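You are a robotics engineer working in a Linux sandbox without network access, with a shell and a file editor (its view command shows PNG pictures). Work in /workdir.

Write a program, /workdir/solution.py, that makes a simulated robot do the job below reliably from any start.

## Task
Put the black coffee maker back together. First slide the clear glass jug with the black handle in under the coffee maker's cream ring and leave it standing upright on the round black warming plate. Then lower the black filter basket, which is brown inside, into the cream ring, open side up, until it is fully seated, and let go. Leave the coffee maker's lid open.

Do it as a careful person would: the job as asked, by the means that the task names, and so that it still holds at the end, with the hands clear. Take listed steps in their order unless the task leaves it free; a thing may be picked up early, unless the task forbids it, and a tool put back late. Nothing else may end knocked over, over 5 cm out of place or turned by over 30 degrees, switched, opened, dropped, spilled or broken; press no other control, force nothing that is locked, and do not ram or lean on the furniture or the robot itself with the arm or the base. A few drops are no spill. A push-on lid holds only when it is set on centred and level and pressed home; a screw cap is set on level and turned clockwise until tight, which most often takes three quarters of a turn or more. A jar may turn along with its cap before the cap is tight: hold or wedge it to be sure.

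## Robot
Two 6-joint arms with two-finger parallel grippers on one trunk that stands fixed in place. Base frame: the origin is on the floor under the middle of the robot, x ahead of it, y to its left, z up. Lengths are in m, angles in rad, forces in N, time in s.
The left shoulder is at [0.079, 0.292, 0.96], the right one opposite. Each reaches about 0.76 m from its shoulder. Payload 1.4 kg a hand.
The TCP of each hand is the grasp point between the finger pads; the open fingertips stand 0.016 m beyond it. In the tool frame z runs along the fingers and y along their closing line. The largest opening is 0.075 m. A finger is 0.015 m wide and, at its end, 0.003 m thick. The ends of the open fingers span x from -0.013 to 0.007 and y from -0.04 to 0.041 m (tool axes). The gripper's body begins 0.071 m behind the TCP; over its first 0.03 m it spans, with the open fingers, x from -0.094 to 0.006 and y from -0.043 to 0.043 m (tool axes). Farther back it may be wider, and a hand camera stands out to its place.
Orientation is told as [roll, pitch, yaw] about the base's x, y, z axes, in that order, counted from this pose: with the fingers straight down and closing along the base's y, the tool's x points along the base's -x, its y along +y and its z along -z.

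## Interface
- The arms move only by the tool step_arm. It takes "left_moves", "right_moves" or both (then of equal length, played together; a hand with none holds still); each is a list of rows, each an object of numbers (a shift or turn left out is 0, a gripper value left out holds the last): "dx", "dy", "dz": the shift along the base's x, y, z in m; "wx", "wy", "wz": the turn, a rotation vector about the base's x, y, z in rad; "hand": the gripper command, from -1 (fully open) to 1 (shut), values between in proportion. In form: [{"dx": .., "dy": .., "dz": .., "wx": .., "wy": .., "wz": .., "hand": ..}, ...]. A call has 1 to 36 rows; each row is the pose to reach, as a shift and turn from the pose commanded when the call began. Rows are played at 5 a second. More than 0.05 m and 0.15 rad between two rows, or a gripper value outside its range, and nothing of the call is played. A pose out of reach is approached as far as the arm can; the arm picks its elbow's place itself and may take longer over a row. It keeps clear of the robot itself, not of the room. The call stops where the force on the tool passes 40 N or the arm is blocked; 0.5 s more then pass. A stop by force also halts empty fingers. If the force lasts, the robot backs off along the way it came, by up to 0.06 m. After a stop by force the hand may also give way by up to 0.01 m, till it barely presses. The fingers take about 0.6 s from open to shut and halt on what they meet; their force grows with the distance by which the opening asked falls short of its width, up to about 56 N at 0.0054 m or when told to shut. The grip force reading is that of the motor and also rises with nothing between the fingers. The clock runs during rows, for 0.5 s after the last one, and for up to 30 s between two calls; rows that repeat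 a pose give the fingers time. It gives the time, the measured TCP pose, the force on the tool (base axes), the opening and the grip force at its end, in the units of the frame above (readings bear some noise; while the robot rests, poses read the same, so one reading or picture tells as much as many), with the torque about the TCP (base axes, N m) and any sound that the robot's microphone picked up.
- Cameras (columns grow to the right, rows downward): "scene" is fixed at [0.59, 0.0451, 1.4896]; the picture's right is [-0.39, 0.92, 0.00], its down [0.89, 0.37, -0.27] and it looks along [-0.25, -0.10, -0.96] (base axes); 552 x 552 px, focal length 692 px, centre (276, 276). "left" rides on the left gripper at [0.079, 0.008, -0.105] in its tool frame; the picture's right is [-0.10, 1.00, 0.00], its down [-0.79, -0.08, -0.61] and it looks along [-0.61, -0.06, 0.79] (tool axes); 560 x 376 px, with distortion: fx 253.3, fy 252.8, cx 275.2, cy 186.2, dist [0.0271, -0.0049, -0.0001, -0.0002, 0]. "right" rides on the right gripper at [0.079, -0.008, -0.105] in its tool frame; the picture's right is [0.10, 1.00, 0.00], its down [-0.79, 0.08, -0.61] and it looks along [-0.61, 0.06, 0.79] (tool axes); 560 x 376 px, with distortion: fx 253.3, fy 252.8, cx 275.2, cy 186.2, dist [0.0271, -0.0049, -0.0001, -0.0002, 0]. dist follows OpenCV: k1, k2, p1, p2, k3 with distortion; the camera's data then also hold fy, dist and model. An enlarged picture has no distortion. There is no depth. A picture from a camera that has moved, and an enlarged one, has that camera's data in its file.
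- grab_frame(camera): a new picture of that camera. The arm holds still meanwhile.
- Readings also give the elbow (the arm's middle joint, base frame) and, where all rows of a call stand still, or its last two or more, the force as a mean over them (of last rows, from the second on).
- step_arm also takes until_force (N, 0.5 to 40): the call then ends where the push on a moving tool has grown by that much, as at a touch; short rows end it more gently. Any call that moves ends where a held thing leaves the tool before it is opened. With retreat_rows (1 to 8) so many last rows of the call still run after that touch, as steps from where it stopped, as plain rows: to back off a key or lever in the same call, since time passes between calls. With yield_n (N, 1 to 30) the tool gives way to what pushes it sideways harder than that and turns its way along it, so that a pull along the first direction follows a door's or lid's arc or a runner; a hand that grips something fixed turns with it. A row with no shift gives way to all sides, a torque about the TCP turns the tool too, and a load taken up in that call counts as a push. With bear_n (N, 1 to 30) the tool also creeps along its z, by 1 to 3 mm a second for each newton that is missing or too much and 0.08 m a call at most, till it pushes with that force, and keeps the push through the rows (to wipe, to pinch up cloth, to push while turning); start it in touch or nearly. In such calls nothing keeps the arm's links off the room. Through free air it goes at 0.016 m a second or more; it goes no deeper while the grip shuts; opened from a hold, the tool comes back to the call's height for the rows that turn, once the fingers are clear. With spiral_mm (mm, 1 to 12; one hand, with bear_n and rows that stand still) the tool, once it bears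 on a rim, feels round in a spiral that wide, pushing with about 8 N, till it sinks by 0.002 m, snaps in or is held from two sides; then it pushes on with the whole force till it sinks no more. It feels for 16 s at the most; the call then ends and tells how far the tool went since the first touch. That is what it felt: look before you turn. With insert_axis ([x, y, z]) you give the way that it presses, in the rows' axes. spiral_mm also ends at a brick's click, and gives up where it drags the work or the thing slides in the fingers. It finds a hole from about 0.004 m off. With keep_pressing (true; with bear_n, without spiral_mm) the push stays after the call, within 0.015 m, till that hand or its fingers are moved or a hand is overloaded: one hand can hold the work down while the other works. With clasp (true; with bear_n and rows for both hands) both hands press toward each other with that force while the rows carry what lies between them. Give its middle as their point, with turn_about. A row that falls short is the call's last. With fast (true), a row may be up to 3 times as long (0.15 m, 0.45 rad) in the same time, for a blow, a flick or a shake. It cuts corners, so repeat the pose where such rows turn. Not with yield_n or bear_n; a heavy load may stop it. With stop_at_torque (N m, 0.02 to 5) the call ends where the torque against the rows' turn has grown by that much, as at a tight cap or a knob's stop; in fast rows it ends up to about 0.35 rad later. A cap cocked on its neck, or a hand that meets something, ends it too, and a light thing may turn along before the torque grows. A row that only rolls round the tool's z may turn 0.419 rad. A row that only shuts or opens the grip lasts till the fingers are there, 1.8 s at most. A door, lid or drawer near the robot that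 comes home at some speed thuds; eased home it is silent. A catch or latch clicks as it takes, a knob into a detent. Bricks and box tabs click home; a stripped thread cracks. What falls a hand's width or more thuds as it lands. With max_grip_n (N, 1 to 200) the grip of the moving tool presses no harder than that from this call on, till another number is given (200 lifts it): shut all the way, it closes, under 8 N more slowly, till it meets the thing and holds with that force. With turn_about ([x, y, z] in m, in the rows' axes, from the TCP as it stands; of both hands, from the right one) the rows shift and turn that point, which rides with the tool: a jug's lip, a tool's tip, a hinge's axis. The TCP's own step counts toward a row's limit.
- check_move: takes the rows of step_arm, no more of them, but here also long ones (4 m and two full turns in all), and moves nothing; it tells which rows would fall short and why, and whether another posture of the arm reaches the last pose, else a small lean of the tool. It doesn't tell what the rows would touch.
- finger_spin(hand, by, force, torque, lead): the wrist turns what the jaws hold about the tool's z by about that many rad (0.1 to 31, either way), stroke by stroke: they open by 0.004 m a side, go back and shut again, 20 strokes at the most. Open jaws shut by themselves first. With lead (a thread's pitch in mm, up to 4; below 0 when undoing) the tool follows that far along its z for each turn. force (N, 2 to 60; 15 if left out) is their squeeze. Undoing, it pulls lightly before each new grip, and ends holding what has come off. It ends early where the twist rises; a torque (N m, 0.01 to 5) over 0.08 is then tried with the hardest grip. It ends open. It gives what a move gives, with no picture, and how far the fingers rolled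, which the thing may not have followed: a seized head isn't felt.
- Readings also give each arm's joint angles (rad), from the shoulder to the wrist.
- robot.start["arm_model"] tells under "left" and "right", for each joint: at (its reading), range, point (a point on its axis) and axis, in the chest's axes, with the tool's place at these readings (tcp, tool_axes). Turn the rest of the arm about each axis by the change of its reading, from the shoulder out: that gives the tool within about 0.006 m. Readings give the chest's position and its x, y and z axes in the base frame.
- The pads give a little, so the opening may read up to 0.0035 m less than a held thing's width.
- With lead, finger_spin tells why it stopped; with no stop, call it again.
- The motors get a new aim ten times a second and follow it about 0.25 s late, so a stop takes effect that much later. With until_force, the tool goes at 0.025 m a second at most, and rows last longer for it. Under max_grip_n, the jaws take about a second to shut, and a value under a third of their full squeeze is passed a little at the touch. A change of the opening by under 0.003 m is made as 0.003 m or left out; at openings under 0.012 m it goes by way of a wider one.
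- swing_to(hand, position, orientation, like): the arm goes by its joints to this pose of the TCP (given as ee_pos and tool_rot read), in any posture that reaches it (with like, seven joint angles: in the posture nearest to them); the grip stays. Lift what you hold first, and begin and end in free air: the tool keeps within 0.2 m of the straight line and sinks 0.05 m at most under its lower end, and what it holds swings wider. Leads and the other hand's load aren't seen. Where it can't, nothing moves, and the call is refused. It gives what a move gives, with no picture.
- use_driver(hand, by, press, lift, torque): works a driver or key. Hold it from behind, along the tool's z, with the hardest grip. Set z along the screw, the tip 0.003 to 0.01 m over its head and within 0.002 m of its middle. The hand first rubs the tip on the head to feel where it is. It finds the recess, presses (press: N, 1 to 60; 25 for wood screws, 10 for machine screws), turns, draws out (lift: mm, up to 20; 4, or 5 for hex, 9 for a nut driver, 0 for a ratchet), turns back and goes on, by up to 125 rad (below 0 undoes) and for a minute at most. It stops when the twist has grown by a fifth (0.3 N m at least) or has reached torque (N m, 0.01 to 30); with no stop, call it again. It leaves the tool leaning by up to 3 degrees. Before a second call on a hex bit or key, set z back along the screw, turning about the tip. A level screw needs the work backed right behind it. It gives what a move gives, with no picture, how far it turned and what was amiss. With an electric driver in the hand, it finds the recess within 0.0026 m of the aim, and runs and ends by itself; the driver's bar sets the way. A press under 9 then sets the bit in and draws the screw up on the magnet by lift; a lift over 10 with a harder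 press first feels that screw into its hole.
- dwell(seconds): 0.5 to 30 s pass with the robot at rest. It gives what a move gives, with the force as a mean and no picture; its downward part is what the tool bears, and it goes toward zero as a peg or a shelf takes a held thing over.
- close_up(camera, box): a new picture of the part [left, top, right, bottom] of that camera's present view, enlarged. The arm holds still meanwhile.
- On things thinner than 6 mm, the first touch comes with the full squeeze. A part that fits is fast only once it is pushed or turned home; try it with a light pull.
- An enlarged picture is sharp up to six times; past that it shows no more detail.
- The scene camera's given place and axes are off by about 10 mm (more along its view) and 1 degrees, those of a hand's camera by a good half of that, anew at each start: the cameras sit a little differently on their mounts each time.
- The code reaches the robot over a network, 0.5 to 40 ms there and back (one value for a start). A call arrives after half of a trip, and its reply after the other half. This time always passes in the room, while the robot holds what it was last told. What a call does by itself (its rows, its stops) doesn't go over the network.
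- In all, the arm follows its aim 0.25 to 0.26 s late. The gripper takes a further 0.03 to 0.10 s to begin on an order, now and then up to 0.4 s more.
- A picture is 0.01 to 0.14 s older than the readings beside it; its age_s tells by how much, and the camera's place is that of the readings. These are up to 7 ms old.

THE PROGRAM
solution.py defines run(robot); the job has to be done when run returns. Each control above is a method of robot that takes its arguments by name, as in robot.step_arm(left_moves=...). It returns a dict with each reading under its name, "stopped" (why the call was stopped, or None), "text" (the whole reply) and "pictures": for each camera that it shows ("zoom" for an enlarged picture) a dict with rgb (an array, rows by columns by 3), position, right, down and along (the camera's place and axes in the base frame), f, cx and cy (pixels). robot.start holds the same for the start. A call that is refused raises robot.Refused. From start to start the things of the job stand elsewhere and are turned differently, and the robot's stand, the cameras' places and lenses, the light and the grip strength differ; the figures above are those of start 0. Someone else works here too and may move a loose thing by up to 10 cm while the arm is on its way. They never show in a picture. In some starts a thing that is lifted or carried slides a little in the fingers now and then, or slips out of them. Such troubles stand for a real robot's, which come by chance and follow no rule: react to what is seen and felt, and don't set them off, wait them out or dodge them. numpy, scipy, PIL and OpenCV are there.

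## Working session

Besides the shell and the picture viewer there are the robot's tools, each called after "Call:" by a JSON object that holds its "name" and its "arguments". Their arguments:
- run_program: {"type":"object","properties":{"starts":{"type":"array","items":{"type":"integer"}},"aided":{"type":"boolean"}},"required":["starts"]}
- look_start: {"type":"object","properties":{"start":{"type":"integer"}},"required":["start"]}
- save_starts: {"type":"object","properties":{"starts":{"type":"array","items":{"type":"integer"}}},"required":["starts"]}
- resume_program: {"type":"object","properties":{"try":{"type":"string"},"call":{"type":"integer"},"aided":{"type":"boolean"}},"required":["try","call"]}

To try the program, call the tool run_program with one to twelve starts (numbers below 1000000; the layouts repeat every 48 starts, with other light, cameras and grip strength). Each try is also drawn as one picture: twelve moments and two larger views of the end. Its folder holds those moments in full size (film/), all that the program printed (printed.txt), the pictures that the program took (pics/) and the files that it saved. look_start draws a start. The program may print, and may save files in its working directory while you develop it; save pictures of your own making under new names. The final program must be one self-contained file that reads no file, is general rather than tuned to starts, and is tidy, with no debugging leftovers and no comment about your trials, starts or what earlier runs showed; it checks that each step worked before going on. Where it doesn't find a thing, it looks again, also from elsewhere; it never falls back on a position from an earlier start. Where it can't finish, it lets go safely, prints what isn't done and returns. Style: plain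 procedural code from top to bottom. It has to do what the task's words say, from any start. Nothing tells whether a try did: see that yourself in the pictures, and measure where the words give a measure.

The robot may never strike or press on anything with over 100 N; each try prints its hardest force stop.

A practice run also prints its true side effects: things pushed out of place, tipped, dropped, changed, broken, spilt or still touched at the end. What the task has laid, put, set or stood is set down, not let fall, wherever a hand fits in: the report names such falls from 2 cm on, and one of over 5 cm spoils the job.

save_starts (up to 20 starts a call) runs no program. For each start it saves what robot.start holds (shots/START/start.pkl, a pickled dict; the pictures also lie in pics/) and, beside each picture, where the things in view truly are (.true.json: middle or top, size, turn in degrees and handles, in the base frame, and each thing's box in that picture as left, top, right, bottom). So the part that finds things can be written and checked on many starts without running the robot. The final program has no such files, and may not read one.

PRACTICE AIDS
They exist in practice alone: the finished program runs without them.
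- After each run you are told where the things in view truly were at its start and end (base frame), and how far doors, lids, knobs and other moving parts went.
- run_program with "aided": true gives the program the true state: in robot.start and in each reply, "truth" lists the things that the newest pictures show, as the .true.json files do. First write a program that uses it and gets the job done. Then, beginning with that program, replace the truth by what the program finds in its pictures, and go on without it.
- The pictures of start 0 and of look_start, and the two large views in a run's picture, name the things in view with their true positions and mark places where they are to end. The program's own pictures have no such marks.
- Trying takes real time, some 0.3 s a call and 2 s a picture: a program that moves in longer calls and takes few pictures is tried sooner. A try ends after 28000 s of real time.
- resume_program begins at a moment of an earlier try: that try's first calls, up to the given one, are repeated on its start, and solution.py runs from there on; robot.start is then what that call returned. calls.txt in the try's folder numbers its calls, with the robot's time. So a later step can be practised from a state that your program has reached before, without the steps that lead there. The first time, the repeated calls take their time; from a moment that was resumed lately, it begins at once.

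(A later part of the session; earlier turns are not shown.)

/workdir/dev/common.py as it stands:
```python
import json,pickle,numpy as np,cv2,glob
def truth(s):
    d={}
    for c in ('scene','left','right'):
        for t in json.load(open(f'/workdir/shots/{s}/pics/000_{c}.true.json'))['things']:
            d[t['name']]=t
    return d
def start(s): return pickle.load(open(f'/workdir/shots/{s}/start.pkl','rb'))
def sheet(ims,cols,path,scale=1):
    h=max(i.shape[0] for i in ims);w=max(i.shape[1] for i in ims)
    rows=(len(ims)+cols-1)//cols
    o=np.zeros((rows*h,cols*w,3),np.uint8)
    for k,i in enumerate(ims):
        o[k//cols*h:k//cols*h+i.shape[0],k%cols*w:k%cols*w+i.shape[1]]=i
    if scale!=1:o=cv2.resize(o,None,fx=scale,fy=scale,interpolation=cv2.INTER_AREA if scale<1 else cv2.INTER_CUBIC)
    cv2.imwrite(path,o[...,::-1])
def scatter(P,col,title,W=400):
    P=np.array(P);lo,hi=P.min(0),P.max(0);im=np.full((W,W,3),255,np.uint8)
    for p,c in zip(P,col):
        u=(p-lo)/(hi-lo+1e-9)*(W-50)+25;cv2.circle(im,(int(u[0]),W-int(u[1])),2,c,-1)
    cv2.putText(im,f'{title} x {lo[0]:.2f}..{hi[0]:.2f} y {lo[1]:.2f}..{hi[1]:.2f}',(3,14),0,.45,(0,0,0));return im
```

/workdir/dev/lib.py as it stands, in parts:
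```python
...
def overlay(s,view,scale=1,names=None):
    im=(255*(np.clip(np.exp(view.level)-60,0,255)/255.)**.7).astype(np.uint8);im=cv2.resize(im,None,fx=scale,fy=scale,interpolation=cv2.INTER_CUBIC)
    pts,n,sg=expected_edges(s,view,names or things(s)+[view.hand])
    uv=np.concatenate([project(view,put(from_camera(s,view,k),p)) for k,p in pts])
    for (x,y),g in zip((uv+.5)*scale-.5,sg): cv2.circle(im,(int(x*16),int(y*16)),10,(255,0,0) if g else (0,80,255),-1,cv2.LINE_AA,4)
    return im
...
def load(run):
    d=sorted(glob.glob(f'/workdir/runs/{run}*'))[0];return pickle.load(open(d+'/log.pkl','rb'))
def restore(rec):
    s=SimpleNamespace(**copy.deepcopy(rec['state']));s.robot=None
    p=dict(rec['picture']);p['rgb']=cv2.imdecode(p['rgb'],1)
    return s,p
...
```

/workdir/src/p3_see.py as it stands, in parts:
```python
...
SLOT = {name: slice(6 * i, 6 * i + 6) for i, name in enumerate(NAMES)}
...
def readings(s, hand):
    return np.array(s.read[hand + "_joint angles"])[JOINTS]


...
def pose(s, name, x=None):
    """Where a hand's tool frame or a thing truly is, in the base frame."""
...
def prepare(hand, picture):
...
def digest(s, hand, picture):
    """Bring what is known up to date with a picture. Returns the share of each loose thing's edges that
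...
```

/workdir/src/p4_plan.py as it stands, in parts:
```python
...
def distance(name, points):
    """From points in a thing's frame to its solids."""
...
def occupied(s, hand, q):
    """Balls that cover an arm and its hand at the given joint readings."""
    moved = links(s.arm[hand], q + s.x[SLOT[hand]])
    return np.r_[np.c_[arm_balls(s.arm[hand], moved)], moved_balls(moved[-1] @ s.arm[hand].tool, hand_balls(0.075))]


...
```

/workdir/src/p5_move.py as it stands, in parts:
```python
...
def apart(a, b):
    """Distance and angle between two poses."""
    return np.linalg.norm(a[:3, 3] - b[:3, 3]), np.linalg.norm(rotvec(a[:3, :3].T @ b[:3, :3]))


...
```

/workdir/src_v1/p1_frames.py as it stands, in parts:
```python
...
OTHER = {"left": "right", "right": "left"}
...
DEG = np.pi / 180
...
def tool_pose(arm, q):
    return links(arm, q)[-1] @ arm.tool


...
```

View /workdir/runs/012_start9/film.png

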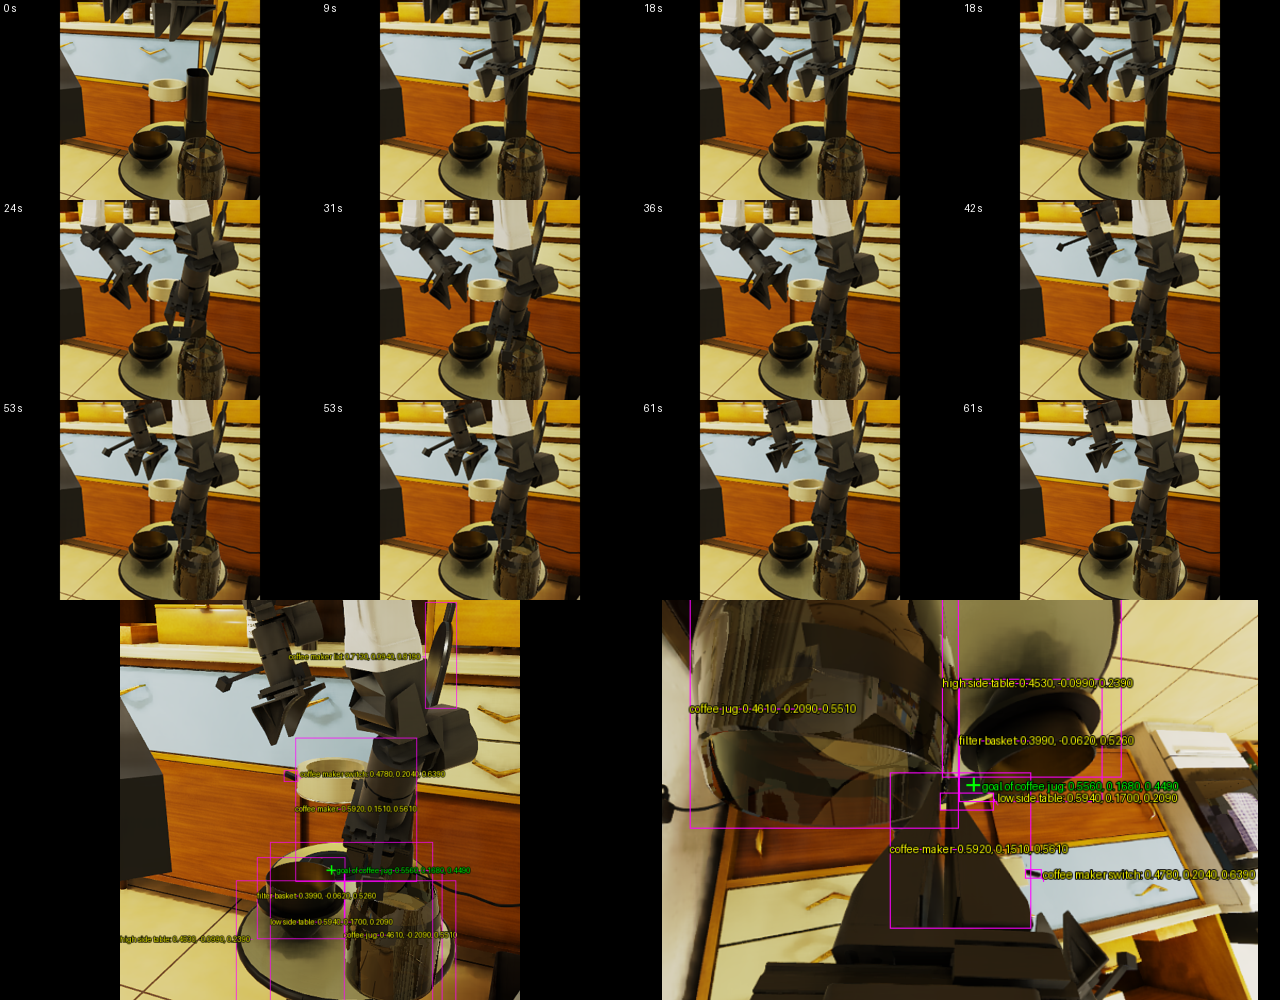

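```bash
cd /workdir && for n in 2 3; do echo == $n; grep -B5 -A1 "fell" runs/012_start$n/log.txt | cut -c1-150; done; echo == 10;  grep -B5 -A4 "STOPPED" runs/012_start10/log.txt | cut -c1-150; echo == 6; grep -A60 "home" runs/012_start6/log.txt | cut -c1-130 | tail -n 75; head -c 600 runs/012_start3/calls.txt
```

```text
== 2
L13 c32 l F0.87/69/0 b0.92/153/15 j0.82/194/43 M[-1 6]-0 J[2 4 1]1 t0/0 B[0 5 1]1 t0/0
PLAN jug 0.5 left #2 az0 p25 home
L14 c33 r F0.79/91/52 b0.86/61/0 j0.91/156/23 M[-1 6]0 J[0 6 1]1 t0/0 B[-2 5 1]1 t0/0
  m l20 [-1  0 -1] 0.3 F [-3  1  3] w 0.0439
  m l20 [42 39 18] 2.7 F [-2  1  5] w 0.0439
Setback: the left arm fell 0.060 m short
  m r26 [0 3 2] 0.3 F [-2 -1  2] w 0.0747
== 3
L17 c44 l F0.72/61/35 b0.51/0/0 j0.84/112/25 M[-4 -6]-0 J[-7 -5 1]-0 t0/0 B[-7 -4 1]-1 t0/0
  m l10 [ 1  1 -1] 0.6 F [ 5 -5 -9] w 0.0146
L18 c47 r F0.77/249/60 b- j0.81/34/0 M[-4 -6]0 Jh[-3 -8 1]0 t2/0 B[-7 -5 1]-1 t0/0
L19 c48 l F0.74/79/59 b0.21/-23/0 j0.75/80/9 M[-4 -6]-0 Jh[-3 -6 2]-1 t2/0 B[-7 -5 1]-1 t0/0
  m l26 [ -17 -214  -60] 29.4 F [  5 -10 -10] w 0.0146
Setback: the left arm fell 0.223 m short
  m r21 [-5 -1 -3] 0.8 F [-2 -1 -1] w 0.075
L20 c51 r F0.77/250/21 b0.92/179/16 j0.87/43/0 M[-3 -6]-0 Jh[-8 -4 1]-0 t1/1 B[-8 -3 1]-1 t0/0
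L21 c52 l F0.97/101/101 b- j0.82/114/25 M[-3 -6]-0 Jh[-8 -5 1]-0 t1/1 B[-8 -3 1]-1 t0/0
PLAN jug 1.0 left #2 az0 p25 home
  m r14 [4 3 6] 1.1 F [-1  0  1] w 0.075
  m l18 [ 14 -80  -3] 11.7 F [ 0 -3 -6] w 0.0146
Setback: the left arm fell 0.081 m short
  m r14 [16 25  1] 6.3 F [ 8  7 -2] w 0.075
== 10
  m r10 [ 5  1 -5] 1.5 F [-11  -4   3] w 0.0044
L10 c26 l F0.65/69/53 b0.84/134/2 j0.13/-181/-46 M[-10 6]3 Jh[86 46 26]11 t1/4 B[-3 3 0]2 t0/0
L11 c27 r F0.83/34/0 b- j0.83/118/0 M[-10 6]3 Jh[14 10 -6]9 t3/2 B[-3 3 0]2 t0/0
  m r6 [-28 -10 -24] 6.0 F [  3   0 -10] w 0.0044
  m r6 [16  6 11] 3.6 F [ 4  0 -4] w 0.0044
   STOPPED stopped in row 23 (right hand): the arm was blocked; the commanded pose is now the measured one
Setback: stopped in row 23 (right hand): the arm was blocked; the commanded pose is now the measured one
L12 c31 r F- b- j0.82/123/0 M[-10 6]3 Jh[39 9 11]8 t3/3 B[-3 3 0]2 t0/0
  m l17 [ 3 -4  5] 1.2 F [-2  1  2] w 0.0752
L13 c33 l F0.66/207/27 b0.81/140/16 j0.69/108/21 M[-10 6]3 Jh[2 1 0]-1 t7/9 B[-3 3 0]2 t0/0
== 6
  m l3 [-3  3 -4] 0.4 F [ 0 -1  0] w 0.0145
  m l2 [-3  3 -3] 0.6 F [ 1  2 -5] w 0.0145
  m l2 [ 0 -1  0] 0.2 F [ 0  1 -5] w 0.0145
  m l7 [ 2 -2  2] 0.8 F [ 0  2 -6] w 0.0145
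L25 c59 l F0.67/100/9 b- j0.81/110/16 M[-10 4]0 Jh[-4 5 2]1 t0/3 B[-10 4 1]1 t0/0
  m l7 [ 2 -1  0] 0.2 F [-1  1 -5] w 0.0145
L26 c61 l F0.70/123/29 b- j0.76/90/7 M[-10 4]0 Jh[-5 5 1]1 t0/4 B[-10 4 1]1 t0/0
  m l7 [ 4 -2  4] 0.6 F [-2  0  0] w 0.0145
L27 c63 r F0.86/428/59 b0.93/156/3 j0.82/95/31 M[-10 4]-1 Jh[-10 4 2]1 t2/3 B[-10 4 1]1 t0/0
L28 c64 l F0.65/73/2 b- j0.86/128/26 M[-11 4]-0 Jh[-8 5 1]1 t3/3 B[-10 4 1]1 t0/0
  m l3 [ 0 -1 -2] 0.6 F [-2  2  1] w 0.0145
  m l2 [ 2 -2  2] 0.4 F [-1  2  1] w 0.0145
  m l2 [2 0 0] 0.4 F [ 1  0 -3] w 0.0145
  m l4 [ 4 -3  6] 1.1 F [-2  2  2] w 0.0145
  m l6 [ 3 -3  3] 0.9 F [0 0 3] w 0.0145
  m l6 [-3  2 -5] 0.8 F [ 2 -1 -3] w 0.0443
  m l2 [-1  2  0] 0.2 F [ 2 -1 -3] w 0.0443
L29 c73 l F0.62/103/27 b- j0.93/140/30 M[-11 4]-0 J[-8 4 1]0 t0/0 B[-10 4 1]1 t0/0
L30 c74 r F0.87/438/77 b0.92/145/3 j0.82/131/54 M[-11 4]-1 J[-10 4 2]-0 t1/0 B[-10 4 1]1 t0/0
PLAN basket 0.4 left #43 az-90 p62 home
  m r8 [1 0 2] 0.5 F [1 0 2] w 0.075
L31 c76 r F0.82/216/59 b- j0.92/52/15 M[-11 4]-0 J[-11 4 2]-1 t1/0 B[-10 4 1]1 t0/0
  m l10 [-2  2 -1] 1.0 F [ 2 -3 -5] w 0.0443
L32 c78 l F0.81/177/30 b0.87/76/0 j0.87/174/30 M[-12 4]0 J[-9 6 0]0 t0/0 B[-10 4 2]1 t0/0
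  m l10 [ 0 -3  4] 0.7 F [-2  5  2] w 0.0443
L33 c80 l F0.81/175/33 b0.74/78/0 j0.86/114/30 M[-12 4]-0 J[-10 6 0]-0 t1/0 B[-11 4 2]1 t0/0
  m l2 [-2  1 -1] 0.6 F [1 0 1] w 0.0443
  m l7 [0 0 0] 0.2 F [-4  5  4] w 0.0443
L34 c83 l F0.84/141/8 b0.80/107/4 j0.80/51/32 M[-12 4]0 J[-10 6 0]-0 t0/0 B[-11 4 2]0 t0/0
  m l7 [-3  5 -6] 0.9 F [ 4 -6 -6] w 0.005
L35 c86 r F0.90/244/81 b- j0.41/-13/-10 M[-12 4]0 J[-10 6 0]-0 t0/0 Bh[-12 2 2]-4 t1/0
L36 c87 l F0.83/146/9 b0.83/114/-4 j- M[-12 4]0 J[-10 6 0]-0 t0/0 Bh[-12 5 1]-4 t1/0
  m l3 [ 2 -4  6] 0.9 F [-4  9  4] w 0.005
  m l2 [-1  0 -3] 0.2 F [0 2 0] w 0.005
  m l20 [ 0  2 -5] 0.6 F [ 3 -3 -2] w 0.0046
  m l19 [-3  2  1] 0.4 F [-6  1  0] w 0.0046
L37 c92 r F0.91/240/74 b0.85/159/12 j0.59/11/-8 M[-12 4]0 J[-10 6 0]-0 t0/0 Bh[-12 11 0]-4 t3/2
L38 c93 l F0.69/66/33 b0.92/124/-2 j0.54/3/0 M[-12 5]0 J[-11 6 0]-0 t0/0 Bh[-11 10 0]-5 t2/2
  m l3 [0 1 0] 0.3 F [-6  1  0] w 0.0046
  m l7 [-1 -3  1] 0.6 F [0 0 1] w 0.0046
L39 c96 r F0.87/164/69 b0.88/156/-8 j0.80/38/6 M[-12 5]0 J[-9 12 -2]3 t5/0 Bh[-12 8 -1]-5 t0/0
L40 c97 l F0.73/86/37 b0.92/133/-5 j- M[-12 5]0 J[-8 12 -2]3 t5/0 Bh[-11 8 0]-5 t1/0
  m l4 [-1  1 -2] 0.2 F [-8  2  3] w 0.0046
  m l2 [ 1 -1  1] 0.2 F [-3  1  0] w 0.0046
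  m l4 [1 1 1] 0.1 F [-3  2  2] w 0.0046
  m l3 [ 1 -1  1] 0.1 F [-1  1  1] w 0.0046
  m l7 [ -4   2 -10] 1.3 F [ 5 -1 -3] w 0.0437
  m l3 [-2  1 -3] 0.6 F [ 2 -1 -2] w 0.0437
L41 c105 l F0.81/143/68 b0.91/134/0 j- M[-12 5]0 J[-8 12 -2]3 t5/0 B[-11 7 0]-4 t0/0
L42 c106 r F0.85/111/67 b0.95/198/6 j0.69/22/6 M[-12 5]0 J[-8 11 -3]3 t5/0 B[-12 6 -1]-1 t0/0
PLAN jug 0.1 left #1 az0 p20 home
  m r8 [1 0 2] 0.1 F [-6  0  3] w 0.075
L43 c108 r F0.88/217/38 b0.99/85/16 j0.88/220/50 M[-12 5]0 J[-14 12 -1]4 t1/0 B[-12 6 0]-1 t0/0
  m l24 [ 3 -3  7] 0.6 F [0 2 2] w 0.0437
L44 c110 l F0.87/150/53 b0.97/55/4 j0.73/101/16 M[-13 5]1 J[-14 9 0]3 t2/0 B[-12 6 1]-1 t1/0
  m l8 [0 1 1] 0.6 F [-2  2  3] w 0.0437
L45 c112 l F0.70/97/37 b- j0.89/162/32 M[-13 5]1 J[-11 7 1]1 t1/0 B[-12 6 1]-1 t1/0
  m l3 [0 1 1] 0.9 F [-1 -1  2] w 0.0437
  m l6 [ 0  0 -1] 0.4 F [-1  0  3] w 0.0437
L46 c115 l F0.65/71/25 b- j0.91/136/30 M[-13 5]0 J[-11 6 1]1 t1/0 B[-12 6 1]-1 t1/0
  m l6 [-1  4 -3] 0.5 F [ 1 -3 -7] w 0.0147
L47 c118 r F0.85/222/43 b0.96/68/16 j0.79/158/-2 M[-13 5]0 Jh[-11 8 1]2 t0/0 B[-12 6 0]-1 t1/0
L48 c119 l F0.60/51/36 b- j0.87/129/23 M[-13 5]1 Jh[-10 6 2]2 t1/0 B[-12 6 0]-1 t1/0
  m l2 [ 1 -2  2] 0.6 F [ 2 -1 -7] w 0.0147
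L49 c121 r F0.85/219/37 b0.97/70/16 j0.90/215/34 M[-13 5]1 Jh[-12 5 1]1 t1/1 B[-12 6 1]-2 t1/0
L50 c122 l F0.61/49/10 b- j0.87/127/25 M[-13 5]0 Jh[-11 6 2]1 t1/1 B[-12 6 1]-2 t1/0
  m l2 [ 5 -5  8] 1.2 F [-1  1  1] w 0.0147
  m l3 [-1  1 -2] 0.3 F [-1  1  0] w 0.0147
  m l2 [-1  2 -2] 0.2 F [ 0  1 -1] w 0.0147
  m l3 [ 0 -2  1] 0.5 F [-2  2  2] w 0.0147
  m l5 [ 1 -1 -1] 0.5 F [1 0 0] w 0.0147
  m l6 [-4  2 -6] 1.0 F [ 2 -1 -4] w 0.0437
  m l2 [1 0 0] 0.3 F [ 0  2 -2] w 0.0437
L51 c131 l F0.67/113/36 b- j0.85/125/23 M[-13 5]0 J[-11 7 1]1 t0/0 B[-13 6 1]-1 t1/0
L52 c132 r F0.86/228/43 b0.99/81/16 j0.85/211/54 M[-13 5]0 J[-13 7 0]2 t0/0 B[-13 6 0]-2 t1/0
1 9.5 s step_arm
2 9.5 s grab_frame
3 12.7 s step_arm
4 12.7 s grab_frame
5 19.7 s step_arm
6 19.7 s grab_frame
7 23.9 s step_arm
8 24.0 s grab_frame
9 29.6 s step_arm
10 29.7 s grab_frame
11 32.4 s step_arm
12 32.4 s grab_frame
13 34.2 s step_arm
14 35.1 s step_arm
15 36.0 s step_arm
16 37.8 s step_arm
17 40.3 s step_arm
18 40.3 s grab_frame
19 41.1 s grab_frame
20 42.5 s step_arm
21 43.4 s step_arm
22 49.5 s step_arm
23 54.7 s step_arm
24 54.7 s grab_frame
25 55.5 s grab_frame
26 57.6 s step_arm
27 58.5 s step_arm
28 59.9 s step_arm
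29 60.8 s step_arm
30 62.0 s step_arm
31 63.7 s step_arm
32
```

```bash
cd /workdir && head -n 50 runs/012_start10/log.txt | cut -c1-130; cat > /tmp/r3.py <<'EOF'
exec(open('/workdir/dev/lib.py').read())
np.set_printoptions(precision=3,suppress=True,linewidth=150)
REC,M=load('012_start6')
print([(i,r['truth']['coffee maker switch'].get('angle')) for i,r in enumerate(REC)][:2], REC[-1]['truth']['coffee maker switch'])
EOF
python /tmp/r3.py
```

```text
L0 c0 l F- b0.69/83/16 j- 
L1 c0 r F0.66/121/0 b0.78/39/0 j0.71/134/-29 
  m r29 [-1 -2  1] 0.4 F [-4 -2  1] w 0.0752
L2 c2 r F0.77/282/0 b0.84/114/13 j0.79/154/18 M[-9 2]4 J[1 2 0]2 t0/0 B[-3 -1 0]2 t0/0
  m l13 [-1  0  1] 0.1 F [-4  0  3] w 0.0752
L3 c4 l F0.68/254/-10 b0.79/134/14 j0.69/73/7 M[-11 2]1 J[1 2 0]1 t0/0 B[-4 -1 0]2 t0/0
  m r12 [-2  1 -1] 0.4 F [-3 -2  1] w 0.0752
L4 c6 r F0.87/356/65 b0.90/132/14 j0.67/81/-2 M[-11 3]2 J[2 4 0]6 t0/0 B[-3 0 0]2 t0/0
  m l7 [ 0 -1  0] 0.2 F [-4  0  1] w 0.0752
L5 c8 l F0.76/373/45 b0.76/98/14 j0.54/6/10 M[-11 3]2 J[2 5 0]6 t0/0 B[-4 -1 0]2 t0/0
PLAN jug 4.8 right #31 az150 p60 [ 0.492 -0.182] 165
  m l11 [ 0 -1  0] 0.5 F [1 0 2] w 0.0752
L6 c10 l F0.61/51/9 b0.80/120/15 j0.74/128/42 M[-11 4]2 J[-7 -4 0]4 t0/0 B[-11 -4 0]2 t0/0
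  m r11 [2 0 2] 0.4 F [-3 -1  1] w 0.044
L7 c12 r F0.83/313/22 b0.90/140/14 j0.75/120/4 M[-11 5]2 J[0 5 0]2 t0/0 B[-3 2 0]2 t0/0
  m r19 [ 1  2 -1] 0.5 F [-1  0  1] w 0.044
  m r18 [ 1 -2 -1] 0.6 F [ 0 -1  1] w 0.044
L8 c15 r F1.00/44/0 b- j0.87/91/0 M[-11 5]2 J[6 9 0]3 t0/0 B[-3 2 0]2 t0/0
  m r2 [5 2 3] 0.8 F [4 0 1] w 0.044
  m r2 [-1  1 -1] 0.1 F [-1  0  1] w 0.044
  m r7 [1 0 0] 0.1 F [1 2 0] w 0.044
L9 c19 r F0.98/60/0 b- j0.76/68/0 M[-10 6]2 J[16 12 0]2 t0/0 B[-2 3 0]2 t0/0
  m r2 [-19  -5 -14] 3.5 F [-1 -1  0] w 0.044
  m r4 [21  7 14] 4.3 F [2 1 0] w 0.044
  m r4 [4 2 5] 0.8 F [1 0 4] w 0.044
  m r2 [ 0 -2  6] 0.8 F [2 2 5] w 0.044
  m r10 [ 5  1 -5] 1.5 F [-11  -4   3] w 0.0044
L10 c26 l F0.65/69/53 b0.84/134/2 j0.13/-181/-46 M[-10 6]3 Jh[86 46 26]11 t1/4 B[-3 3 0]2 t0/0
L11 c27 r F0.83/34/0 b- j0.83/118/0 M[-10 6]3 Jh[14 10 -6]9 t3/2 B[-3 3 0]2 t0/0
  m r6 [-28 -10 -24] 6.0 F [  3   0 -10] w 0.0044
  m r6 [16  6 11] 3.6 F [ 4  0 -4] w 0.0044
   STOPPED stopped in row 23 (right hand): the arm was blocked; the commanded pose is now the measured one
Setback: stopped in row 23 (right hand): the arm was blocked; the commanded pose is now the measured one
L12 c31 r F- b- j0.82/123/0 M[-10 6]3 Jh[39 9 11]8 t3/3 B[-3 3 0]2 t0/0
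  m l17 [ 3 -4  5] 1.2 F [-2  1  2] w 0.0752
L13 c33 l F0.66/207/27 b0.81/140/16 j0.69/108/21 M[-10 6]3 Jh[2 1 0]-1 t7/9 B[-3 3 0]2 t0/0
PLAN jug 4.5 right #31 az150 p60 [ 0.493 -0.179] 165
  m l16 [3 1 1] 0.8 F [-2  2  3] w 0.0752
  m r26 [-3  0 -3] 1.0 F [-4 -1  0] w 0.0044
L14 c36 l F0.66/23/0 b0.87/94/6 j0.70/114/37 M[-10 7]3 Jh[-3 5 0]0 t5/5 B[-6 5 0]1 t0/0
L15 c37 r F- b0.76/48/0 j0.76/91/-2 M[-9 8]3 Jh[2 4 3]0 t4/5 B[-13 3 0]1 t0/0
  m r4 [-1  3 -2] 0.6 F [-2  0  0] w 0.0044
  m r2 [-2  1 -3] 0.3 F [ 2  0 -3] w 0.0044
  m r2 [-2  1 -2] 0.4 F [ 2  1 -5] w 0.0044
  m r2 [-2  0 -2] 0.5 F [ 1  0 -7] w 0.0044
  m r4 [2 0 4] 0.1 F [-4  0  0] w 0.0044
  m r2 [1 1 0] 0.5 F [-5 -1  2] w 0.0044
  m r4 [6 1 6] 1.0 F [-4 -2  2] w 0.0044
  m r6 [6 0 4] 1.1 F [0 0 6] w 0.0044
  m r8 [-1 -1 -3] 0.1 F [ 3  1 -3] w 0.0444
[(0, None), (1, None)] {'name': 'coffee maker switch', 'centre': [0.478, 0.133, 0.639], 'handles': [[0.474, 0.135, 0.642]], 'moves': 'turns', 'axis': [-0.42, -0.91, 0.0], 'pivot': [0.489, 0.128, 0.634], 'now': 0.1, 'shut_open': [0.0, 50.0]}
```

View /workdir/runs/012_start10/film.png

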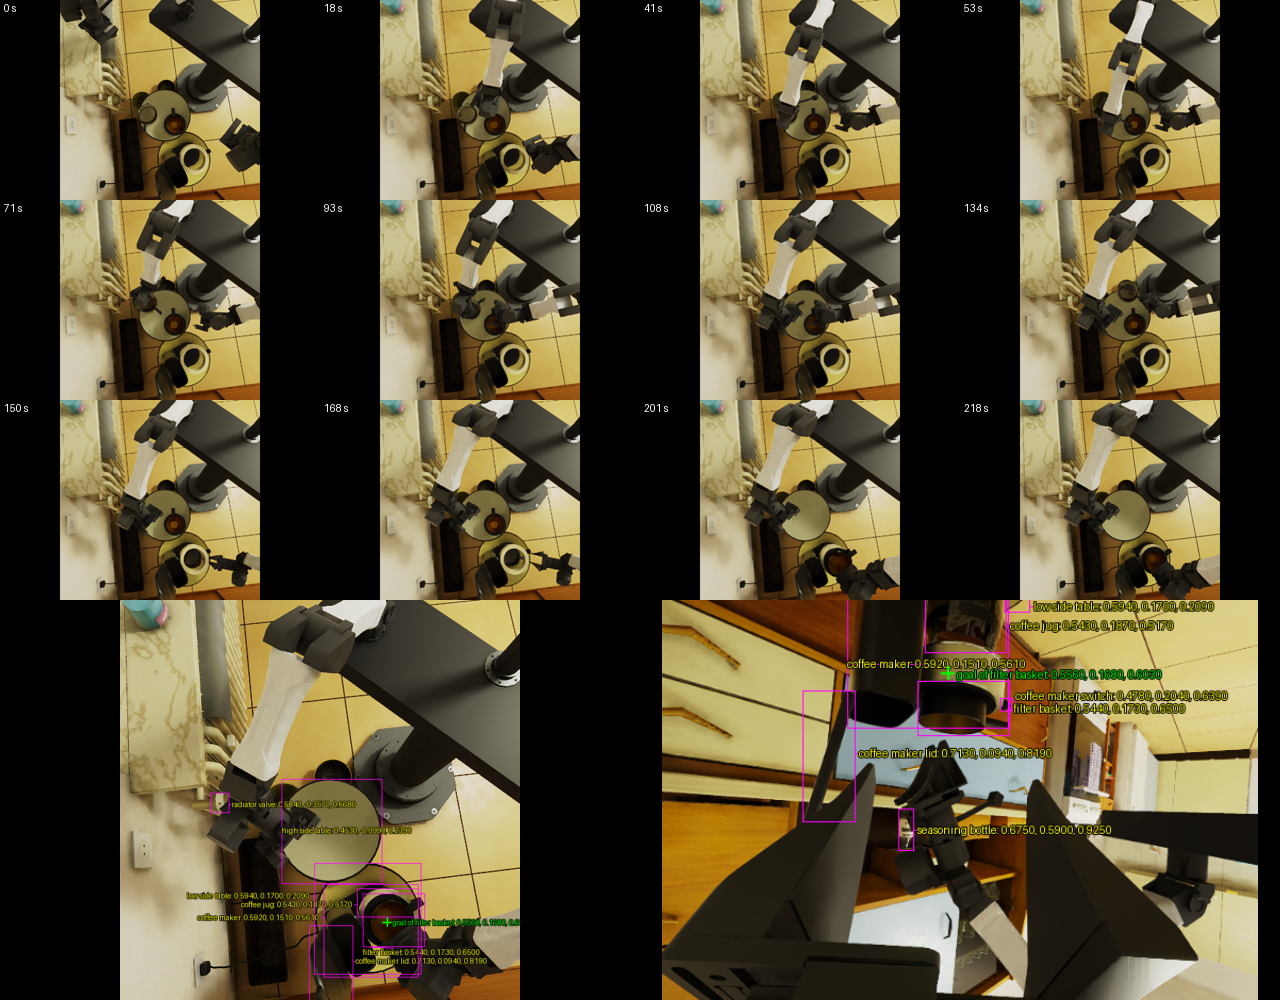

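```bash
cd /workdir && cat > /tmp/r3.py <<'EOF'
exec(open('/workdir/dev/lib.py').read())
np.set_printoptions(precision=3,suppress=True,linewidth=170)
REC,M=load('012_start6')
print([r['truth']['coffee maker switch'].get('now') for i,r in enumerate(REC)])
REC,M=load('012_start10')
for i in range(7,14):
    s,p=restore(REC[i]);print(i,REC[i]['hand'],readings(s,'right'),s.x[SLOT['right']]/DEG,pose(s,'right')[:3,3],pose(s,'jug')[:3,3],REC[i]['truth']['coffee jug']['centre'])
for m in M[5:20]: print(m[0],m[1],m[2])
print(s.arm['right'].range)
for run,idx in (('012_start2',15),('012_start3',20),('012_start3',22)):
    REC,M=load(run);s,p=restore(REC[idx])
    for k,m in enumerate(M):
        h=m[0]
        if apart(tool_pose(s.arm[h],m[1]),tool_pose(s.arm[h],m[2]))[0]>.02:
            oq=[x for x in M[:k] if x[0]!=h][-1][2]
            o=occupied(s,OTHER[h],oq);me=occupied(s,h,m[2])
            d=np.linalg.norm(me[:,None,:3]-o[:,:3],axis=-1)-me[:,3:]-o[:,3]
            i,j=np.unravel_index(d.argmin(),d.shape)
            b=distance('body',me[:,:3])-me[:,3]
            print(run,k,h,m[1],m[2],'arms',d.min().round(3),i,j,'body',b.min().round(3),b.argmin(),me[b.argmin()])
EOF
python /tmp/r3.py
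```

```text
[0.0, 0.0, 0.0, 0.0, 0.0, 0.0, 0.0, 0.0, 0.0, 0.0, 0.0, 0.0, 0.0, 0.0, 0.0, 0.0, 0.0, 0.0, 0.0, 0.0, 0.0, 0.0, 0.0, 0.0, 0.0, 0.0, 0.0, 0.0, 0.0, 0.0, 0.0, 0.0, 0.0, 0.0, 0.0, 0.0, 0.0, 0.0, 0.0, 0.0, 0.0, 0.0, 0.0, 0.0, 0.0, 0.0, 0.0, 0.0, 0.0, 0.0, 0.0, 0.1, 0.1]
7 right [0.351 1.08  1.307 0.789 1.618 0.037] [ 0.623 -3.015  5.391 -6.297  0.129  0.789] [ 0.451 -0.158  0.709] [ 0.517 -0.184  0.48 ] [0.543, -0.167, 0.547]
8 right [0.33  1.429 0.836 1.304 1.969 1.892] [ 0.82  -3.072  5.827 -6.768  0.12   0.857] [ 0.472 -0.18   0.657] [ 0.523 -0.174  0.48 ] [0.543, -0.167, 0.547]
9 right [0.342 1.667 0.564 1.342 1.97  1.888] [ 0.787 -3.162  6.029 -7.123  0.024  0.804] [ 0.479 -0.172  0.602] [ 0.529 -0.17   0.48 ] [0.543, -0.167, 0.547]
10 left [0.339 1.616 0.559 1.391 1.974 1.887] [ 0.738 -2.93   5.5   -6.53   0.023  0.607] [ 0.486 -0.173  0.629] [ 0.547 -0.166  0.507] [0.48, -0.2, 0.549]
11 right [0.339 1.616 0.559 1.391 1.974 1.887] [ 0.755 -2.939  5.52  -6.536  0.027  0.602] [ 0.486 -0.172  0.629] [ 0.547 -0.166  0.507] [0.516, -0.187, 0.565]
12 right [0.211 1.086 1.592 0.12  1.979 0.431] [ 0.471 -1.991  7.187 -4.5    0.38  -0.19 ] [ 0.493 -0.255  0.651] [ 0.517 -0.207  0.526] [0.472, -0.195, 0.583]
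13 left [0.211 1.086 1.585 0.126 1.979 0.431] [ 0.471 -1.987  7.187 -4.503  0.383 -0.202] [ 0.495 -0.255  0.652] [ 0.519 -0.207  0.527] [0.544, -0.179, 0.615]
right [0.352 1.084 1.31  0.788 1.618 0.044] [0.351 1.08  1.307 0.789 1.618 0.037]
right [0.301 1.246 1.057 1.064 1.802 0.935] [0.304 1.25  1.049 1.066 1.803 0.946]
right [0.334 1.421 0.845 1.299 1.966 1.885] [0.33  1.429 0.836 1.304 1.969 1.892]
right [0.344 1.475 0.736 1.364 1.972 1.89 ] [0.346 1.477 0.714 1.37  1.974 1.892]
right [0.344 1.474 0.737 1.363 1.972 1.89 ] [0.346 1.471 0.747 1.358 1.972 1.892]
right [0.344 1.66  0.578 1.336 1.972 1.89 ] [0.342 1.667 0.564 1.342 1.97  1.888]
right [0.342 1.782 0.325 1.46  1.97  1.894] [0.346 1.805 0.361 1.463 1.97  1.897]
right [0.342 1.775 0.338 1.454 1.97  1.894] [0.34  1.759 0.29  1.442 1.97  1.892]
right [0.342 1.773 0.341 1.453 1.97  1.894] [0.344 1.745 0.374 1.436 1.972 1.897]
right [0.342 1.772 0.344 1.452 1.97  1.894] [0.34  1.791 0.284 1.504 1.976 1.89 ]
right [0.342 1.617 0.547 1.429 1.976 1.888] [0.339 1.616 0.559 1.391 1.974 1.887]
right [0.34  1.784 0.115 1.536 1.948 1.839] [0.337 1.744 0.321 1.473 1.943 1.836]
right [0.34  1.784 0.115 1.536 1.948 1.839] [0.34  1.655 0.321 1.398 1.943 1.843]
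left [ 0.362  0.672  2.054 -0.008  1.589  0.07 ] [ 0.372  0.661  2.046 -0.002  1.597  0.063]
left [ 0.727  1.158  1.866 -0.801  1.31  -0.222] [ 0.724  1.154  1.861 -0.789  1.319 -0.215]
[[-2.583  3.019]
 [-1.536  2.059]
 [ 0.035  3.054]
 [-1.536  1.536]
 [ 0.035  3.107]
 [-2.059  2.059]]
012_start2 19 left [ 0.856  1.28   1.698 -0.841  2.124  0.305] [ 0.735  1.218  1.702 -0.78   2.046  0.227] arms 0.017 27 21 body 0.166 2 [0.31  0.077 0.916 0.03 ]
012_start3 20 right [ 0.26   1.16   1.405  0.11   1.391 -0.922] [ 0.262  1.192  1.417  0.093  1.382 -0.916] arms 0.164 21 11 body 0.253 0 [ 0.348 -0.224  1.025  0.03 ]
012_start3 27 left [1.055 0.919 1.838 0.149 2.692 1.315] [ 1.243  1.403  1.134 -0.14   2.539  0.731] arms 0.12 6 0 body 0.038 4 [ 0.207 -0.143  0.834  0.043]
012_start3 30 left [1.199 1.227 1.46  0.725 2.667 1.875] [1.237 1.319 1.243 0.525 2.691 1.506] arms 0.138 6 0 body 0.038 4 [ 0.207 -0.134  0.851  0.043]
012_start3 31 right [ 0.467  1.188  0.987  0.934  1.554 -0.313] [ 0.482  1.187  0.972  0.848  1.51  -0.298] arms 0.078 30 22 body 0.256 0 [ 0.336 -0.158  1.045  0.03 ]
012_start3 32 right [ 0.512  1.25   0.877  0.602  1.193 -0.719] [ 0.513  1.19   0.976  0.632  1.274 -0.733] arms 0.125 30 22 body 0.252 0 [ 0.331 -0.149  1.044  0.03 ]
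012_start3 33 right [ 0.464  1.185  0.993  0.933  1.558 -0.314] [ 0.48   1.183  0.993  0.824  1.51  -0.304] arms 0.076 30 22 body 0.256 0 [ 0.335 -0.159  1.045  0.03 ]
012_start3 34 right [ 0.51   1.251  0.877  0.604  1.193 -0.72 ] [ 0.511  1.183  0.983  0.649  1.283 -0.735] arms 0.123 30 22 body 0.253 0 [ 0.331 -0.15   1.046  0.03 ]
012_start3 20 right [ 0.26   1.16   1.405  0.11   1.391 -0.922] [ 0.262  1.192  1.417  0.093  1.382 -0.916] arms 0.165 21 11 body 0.253 0 [ 0.35  -0.224  1.023  0.03 ]
012_start3 27 left [1.055 0.919 1.838 0.149 2.692 1.315] [ 1.243  1.403  1.134 -0.14   2.539  0.731] arms 0.119 6 0 body 0.038 4 [ 0.207 -0.143  0.834  0.043]
012_start3 30 left [1.199 1.227 1.46  0.725 2.667 1.875] [1.237 1.319 1.243 0.525 2.691 1.506] arms 0.137 6 0 body 0.038 4 [ 0.207 -0.134  0.851  0.043]
012_start3 31 right [ 0.467  1.188  0.987  0.934  1.554 -0.313] [ 0.482  1.187  0.972  0.848  1.51  -0.298] arms 0.077 30 22 body 0.256 0 [ 0.337 -0.157  1.043  0.03 ]
012_start3 32 right [ 0.512  1.25   0.877  0.602  1.193 -0.719] [ 0.513  1.19   0.976  0.632  1.274 -0.733] arms 0.126 30 22 body 0.252 0 [ 0.333 -0.149  1.042  0.03 ]
012_start3 33 right [ 0.464  1.185  0.993  0.933  1.558 -0.314] [ 0.48   1.183  0.993  0.824  1.51  -0.304] arms 0.075 30 22 body 0.256 0 [ 0.337 -0.158  1.043  0.03 ]
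012_start3 34 right [ 0.51   1.251  0.877  0.604  1.193 -0.72 ] [ 0.511  1.183  0.983  0.649  1.283 -0.735] arms 0.125 30 22 body 0.253 0 [ 0.332 -0.15   1.043  0.03 ]
```

```bash
cd /workdir && cat >> dev/lib.py <<'EOF'
def replay(run,idx,cols=3,out='/workdir/view/o.png',scale=1,after=True):
    REC,M=load(run);ims=[]
    for i in idx:
        s,p=restore(REC[i]);h=REC[i]['hand']
        if after: digest(s,h,p)
        im=overlay(s,prepare(h,p),scale);cv2.putText(im,f'L{i}',(5,20),0,.7,(255,255,0),2);ims.append(im)
    sheet(ims,cols,out)
EOF
cat > /tmp/r4.py <<'EOF'
exec(open('/workdir/dev/lib.py').read())
replay('012_start10',[8,9,10,11,12,13])
REC,M=load('012_start10')
for i in range(8,15): print(REC[i]['truth']['coffee jug'])
EOF
python /tmp/r4.py
```

```text
{'name': 'coffee jug', 'centre': [0.543, -0.167, 0.547], 'size': [0.168, 0.12, 0.135], 'yaw': 30.0, 'tilt': 0, 'foot_top_z': [0.48, 0.615], 'handles': [[0.607, -0.13, 0.55]]}
{'name': 'coffee jug', 'centre': [0.543, -0.167, 0.547], 'size': [0.168, 0.12, 0.135], 'yaw': 30.0, 'tilt': 0, 'foot_top_z': [0.48, 0.615], 'handles': [[0.607, -0.13, 0.55]]}
{'name': 'coffee jug', 'centre': [0.48, -0.2, 0.549], 'size': [0.168, 0.12, 0.135], 'yaw': 21.0, 'tilt': 4, 'foot_top_z': [0.475, 0.624], 'handles': [[0.55, -0.173, 0.547]]}
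{'name': 'coffee jug', 'centre': [0.516, -0.187, 0.565], 'size': [0.168, 0.12, 0.135], 'yaw': 21.0, 'tilt': 2, 'foot_top_z': [0.494, 0.636], 'handles': [[0.585, -0.16, 0.569]]}
{'name': 'coffee jug', 'centre': [0.472, -0.195, 0.583], 'size': [0.168, 0.12, 0.135], 'yaw': 90.0, 'tilt': 3, 'foot_top_z': [0.511, 0.654], 'handles': [[0.472, -0.121, 0.588]]}
{'name': 'coffee jug', 'centre': [0.544, -0.179, 0.615], 'size': [0.168, 0.12, 0.135], 'yaw': 91.0, 'tilt': 9, 'foot_top_z': [0.534, 0.695], 'handles': [[0.543, -0.105, 0.623]]}
{'name': 'coffee jug', 'centre': [0.478, -0.199, 0.574], 'size': [0.168, 0.12, 0.135], 'yaw': 165.0, 'tilt': 5, 'foot_top_z': [0.498, 0.651], 'handles': [[0.406, -0.179, 0.571]]}
```

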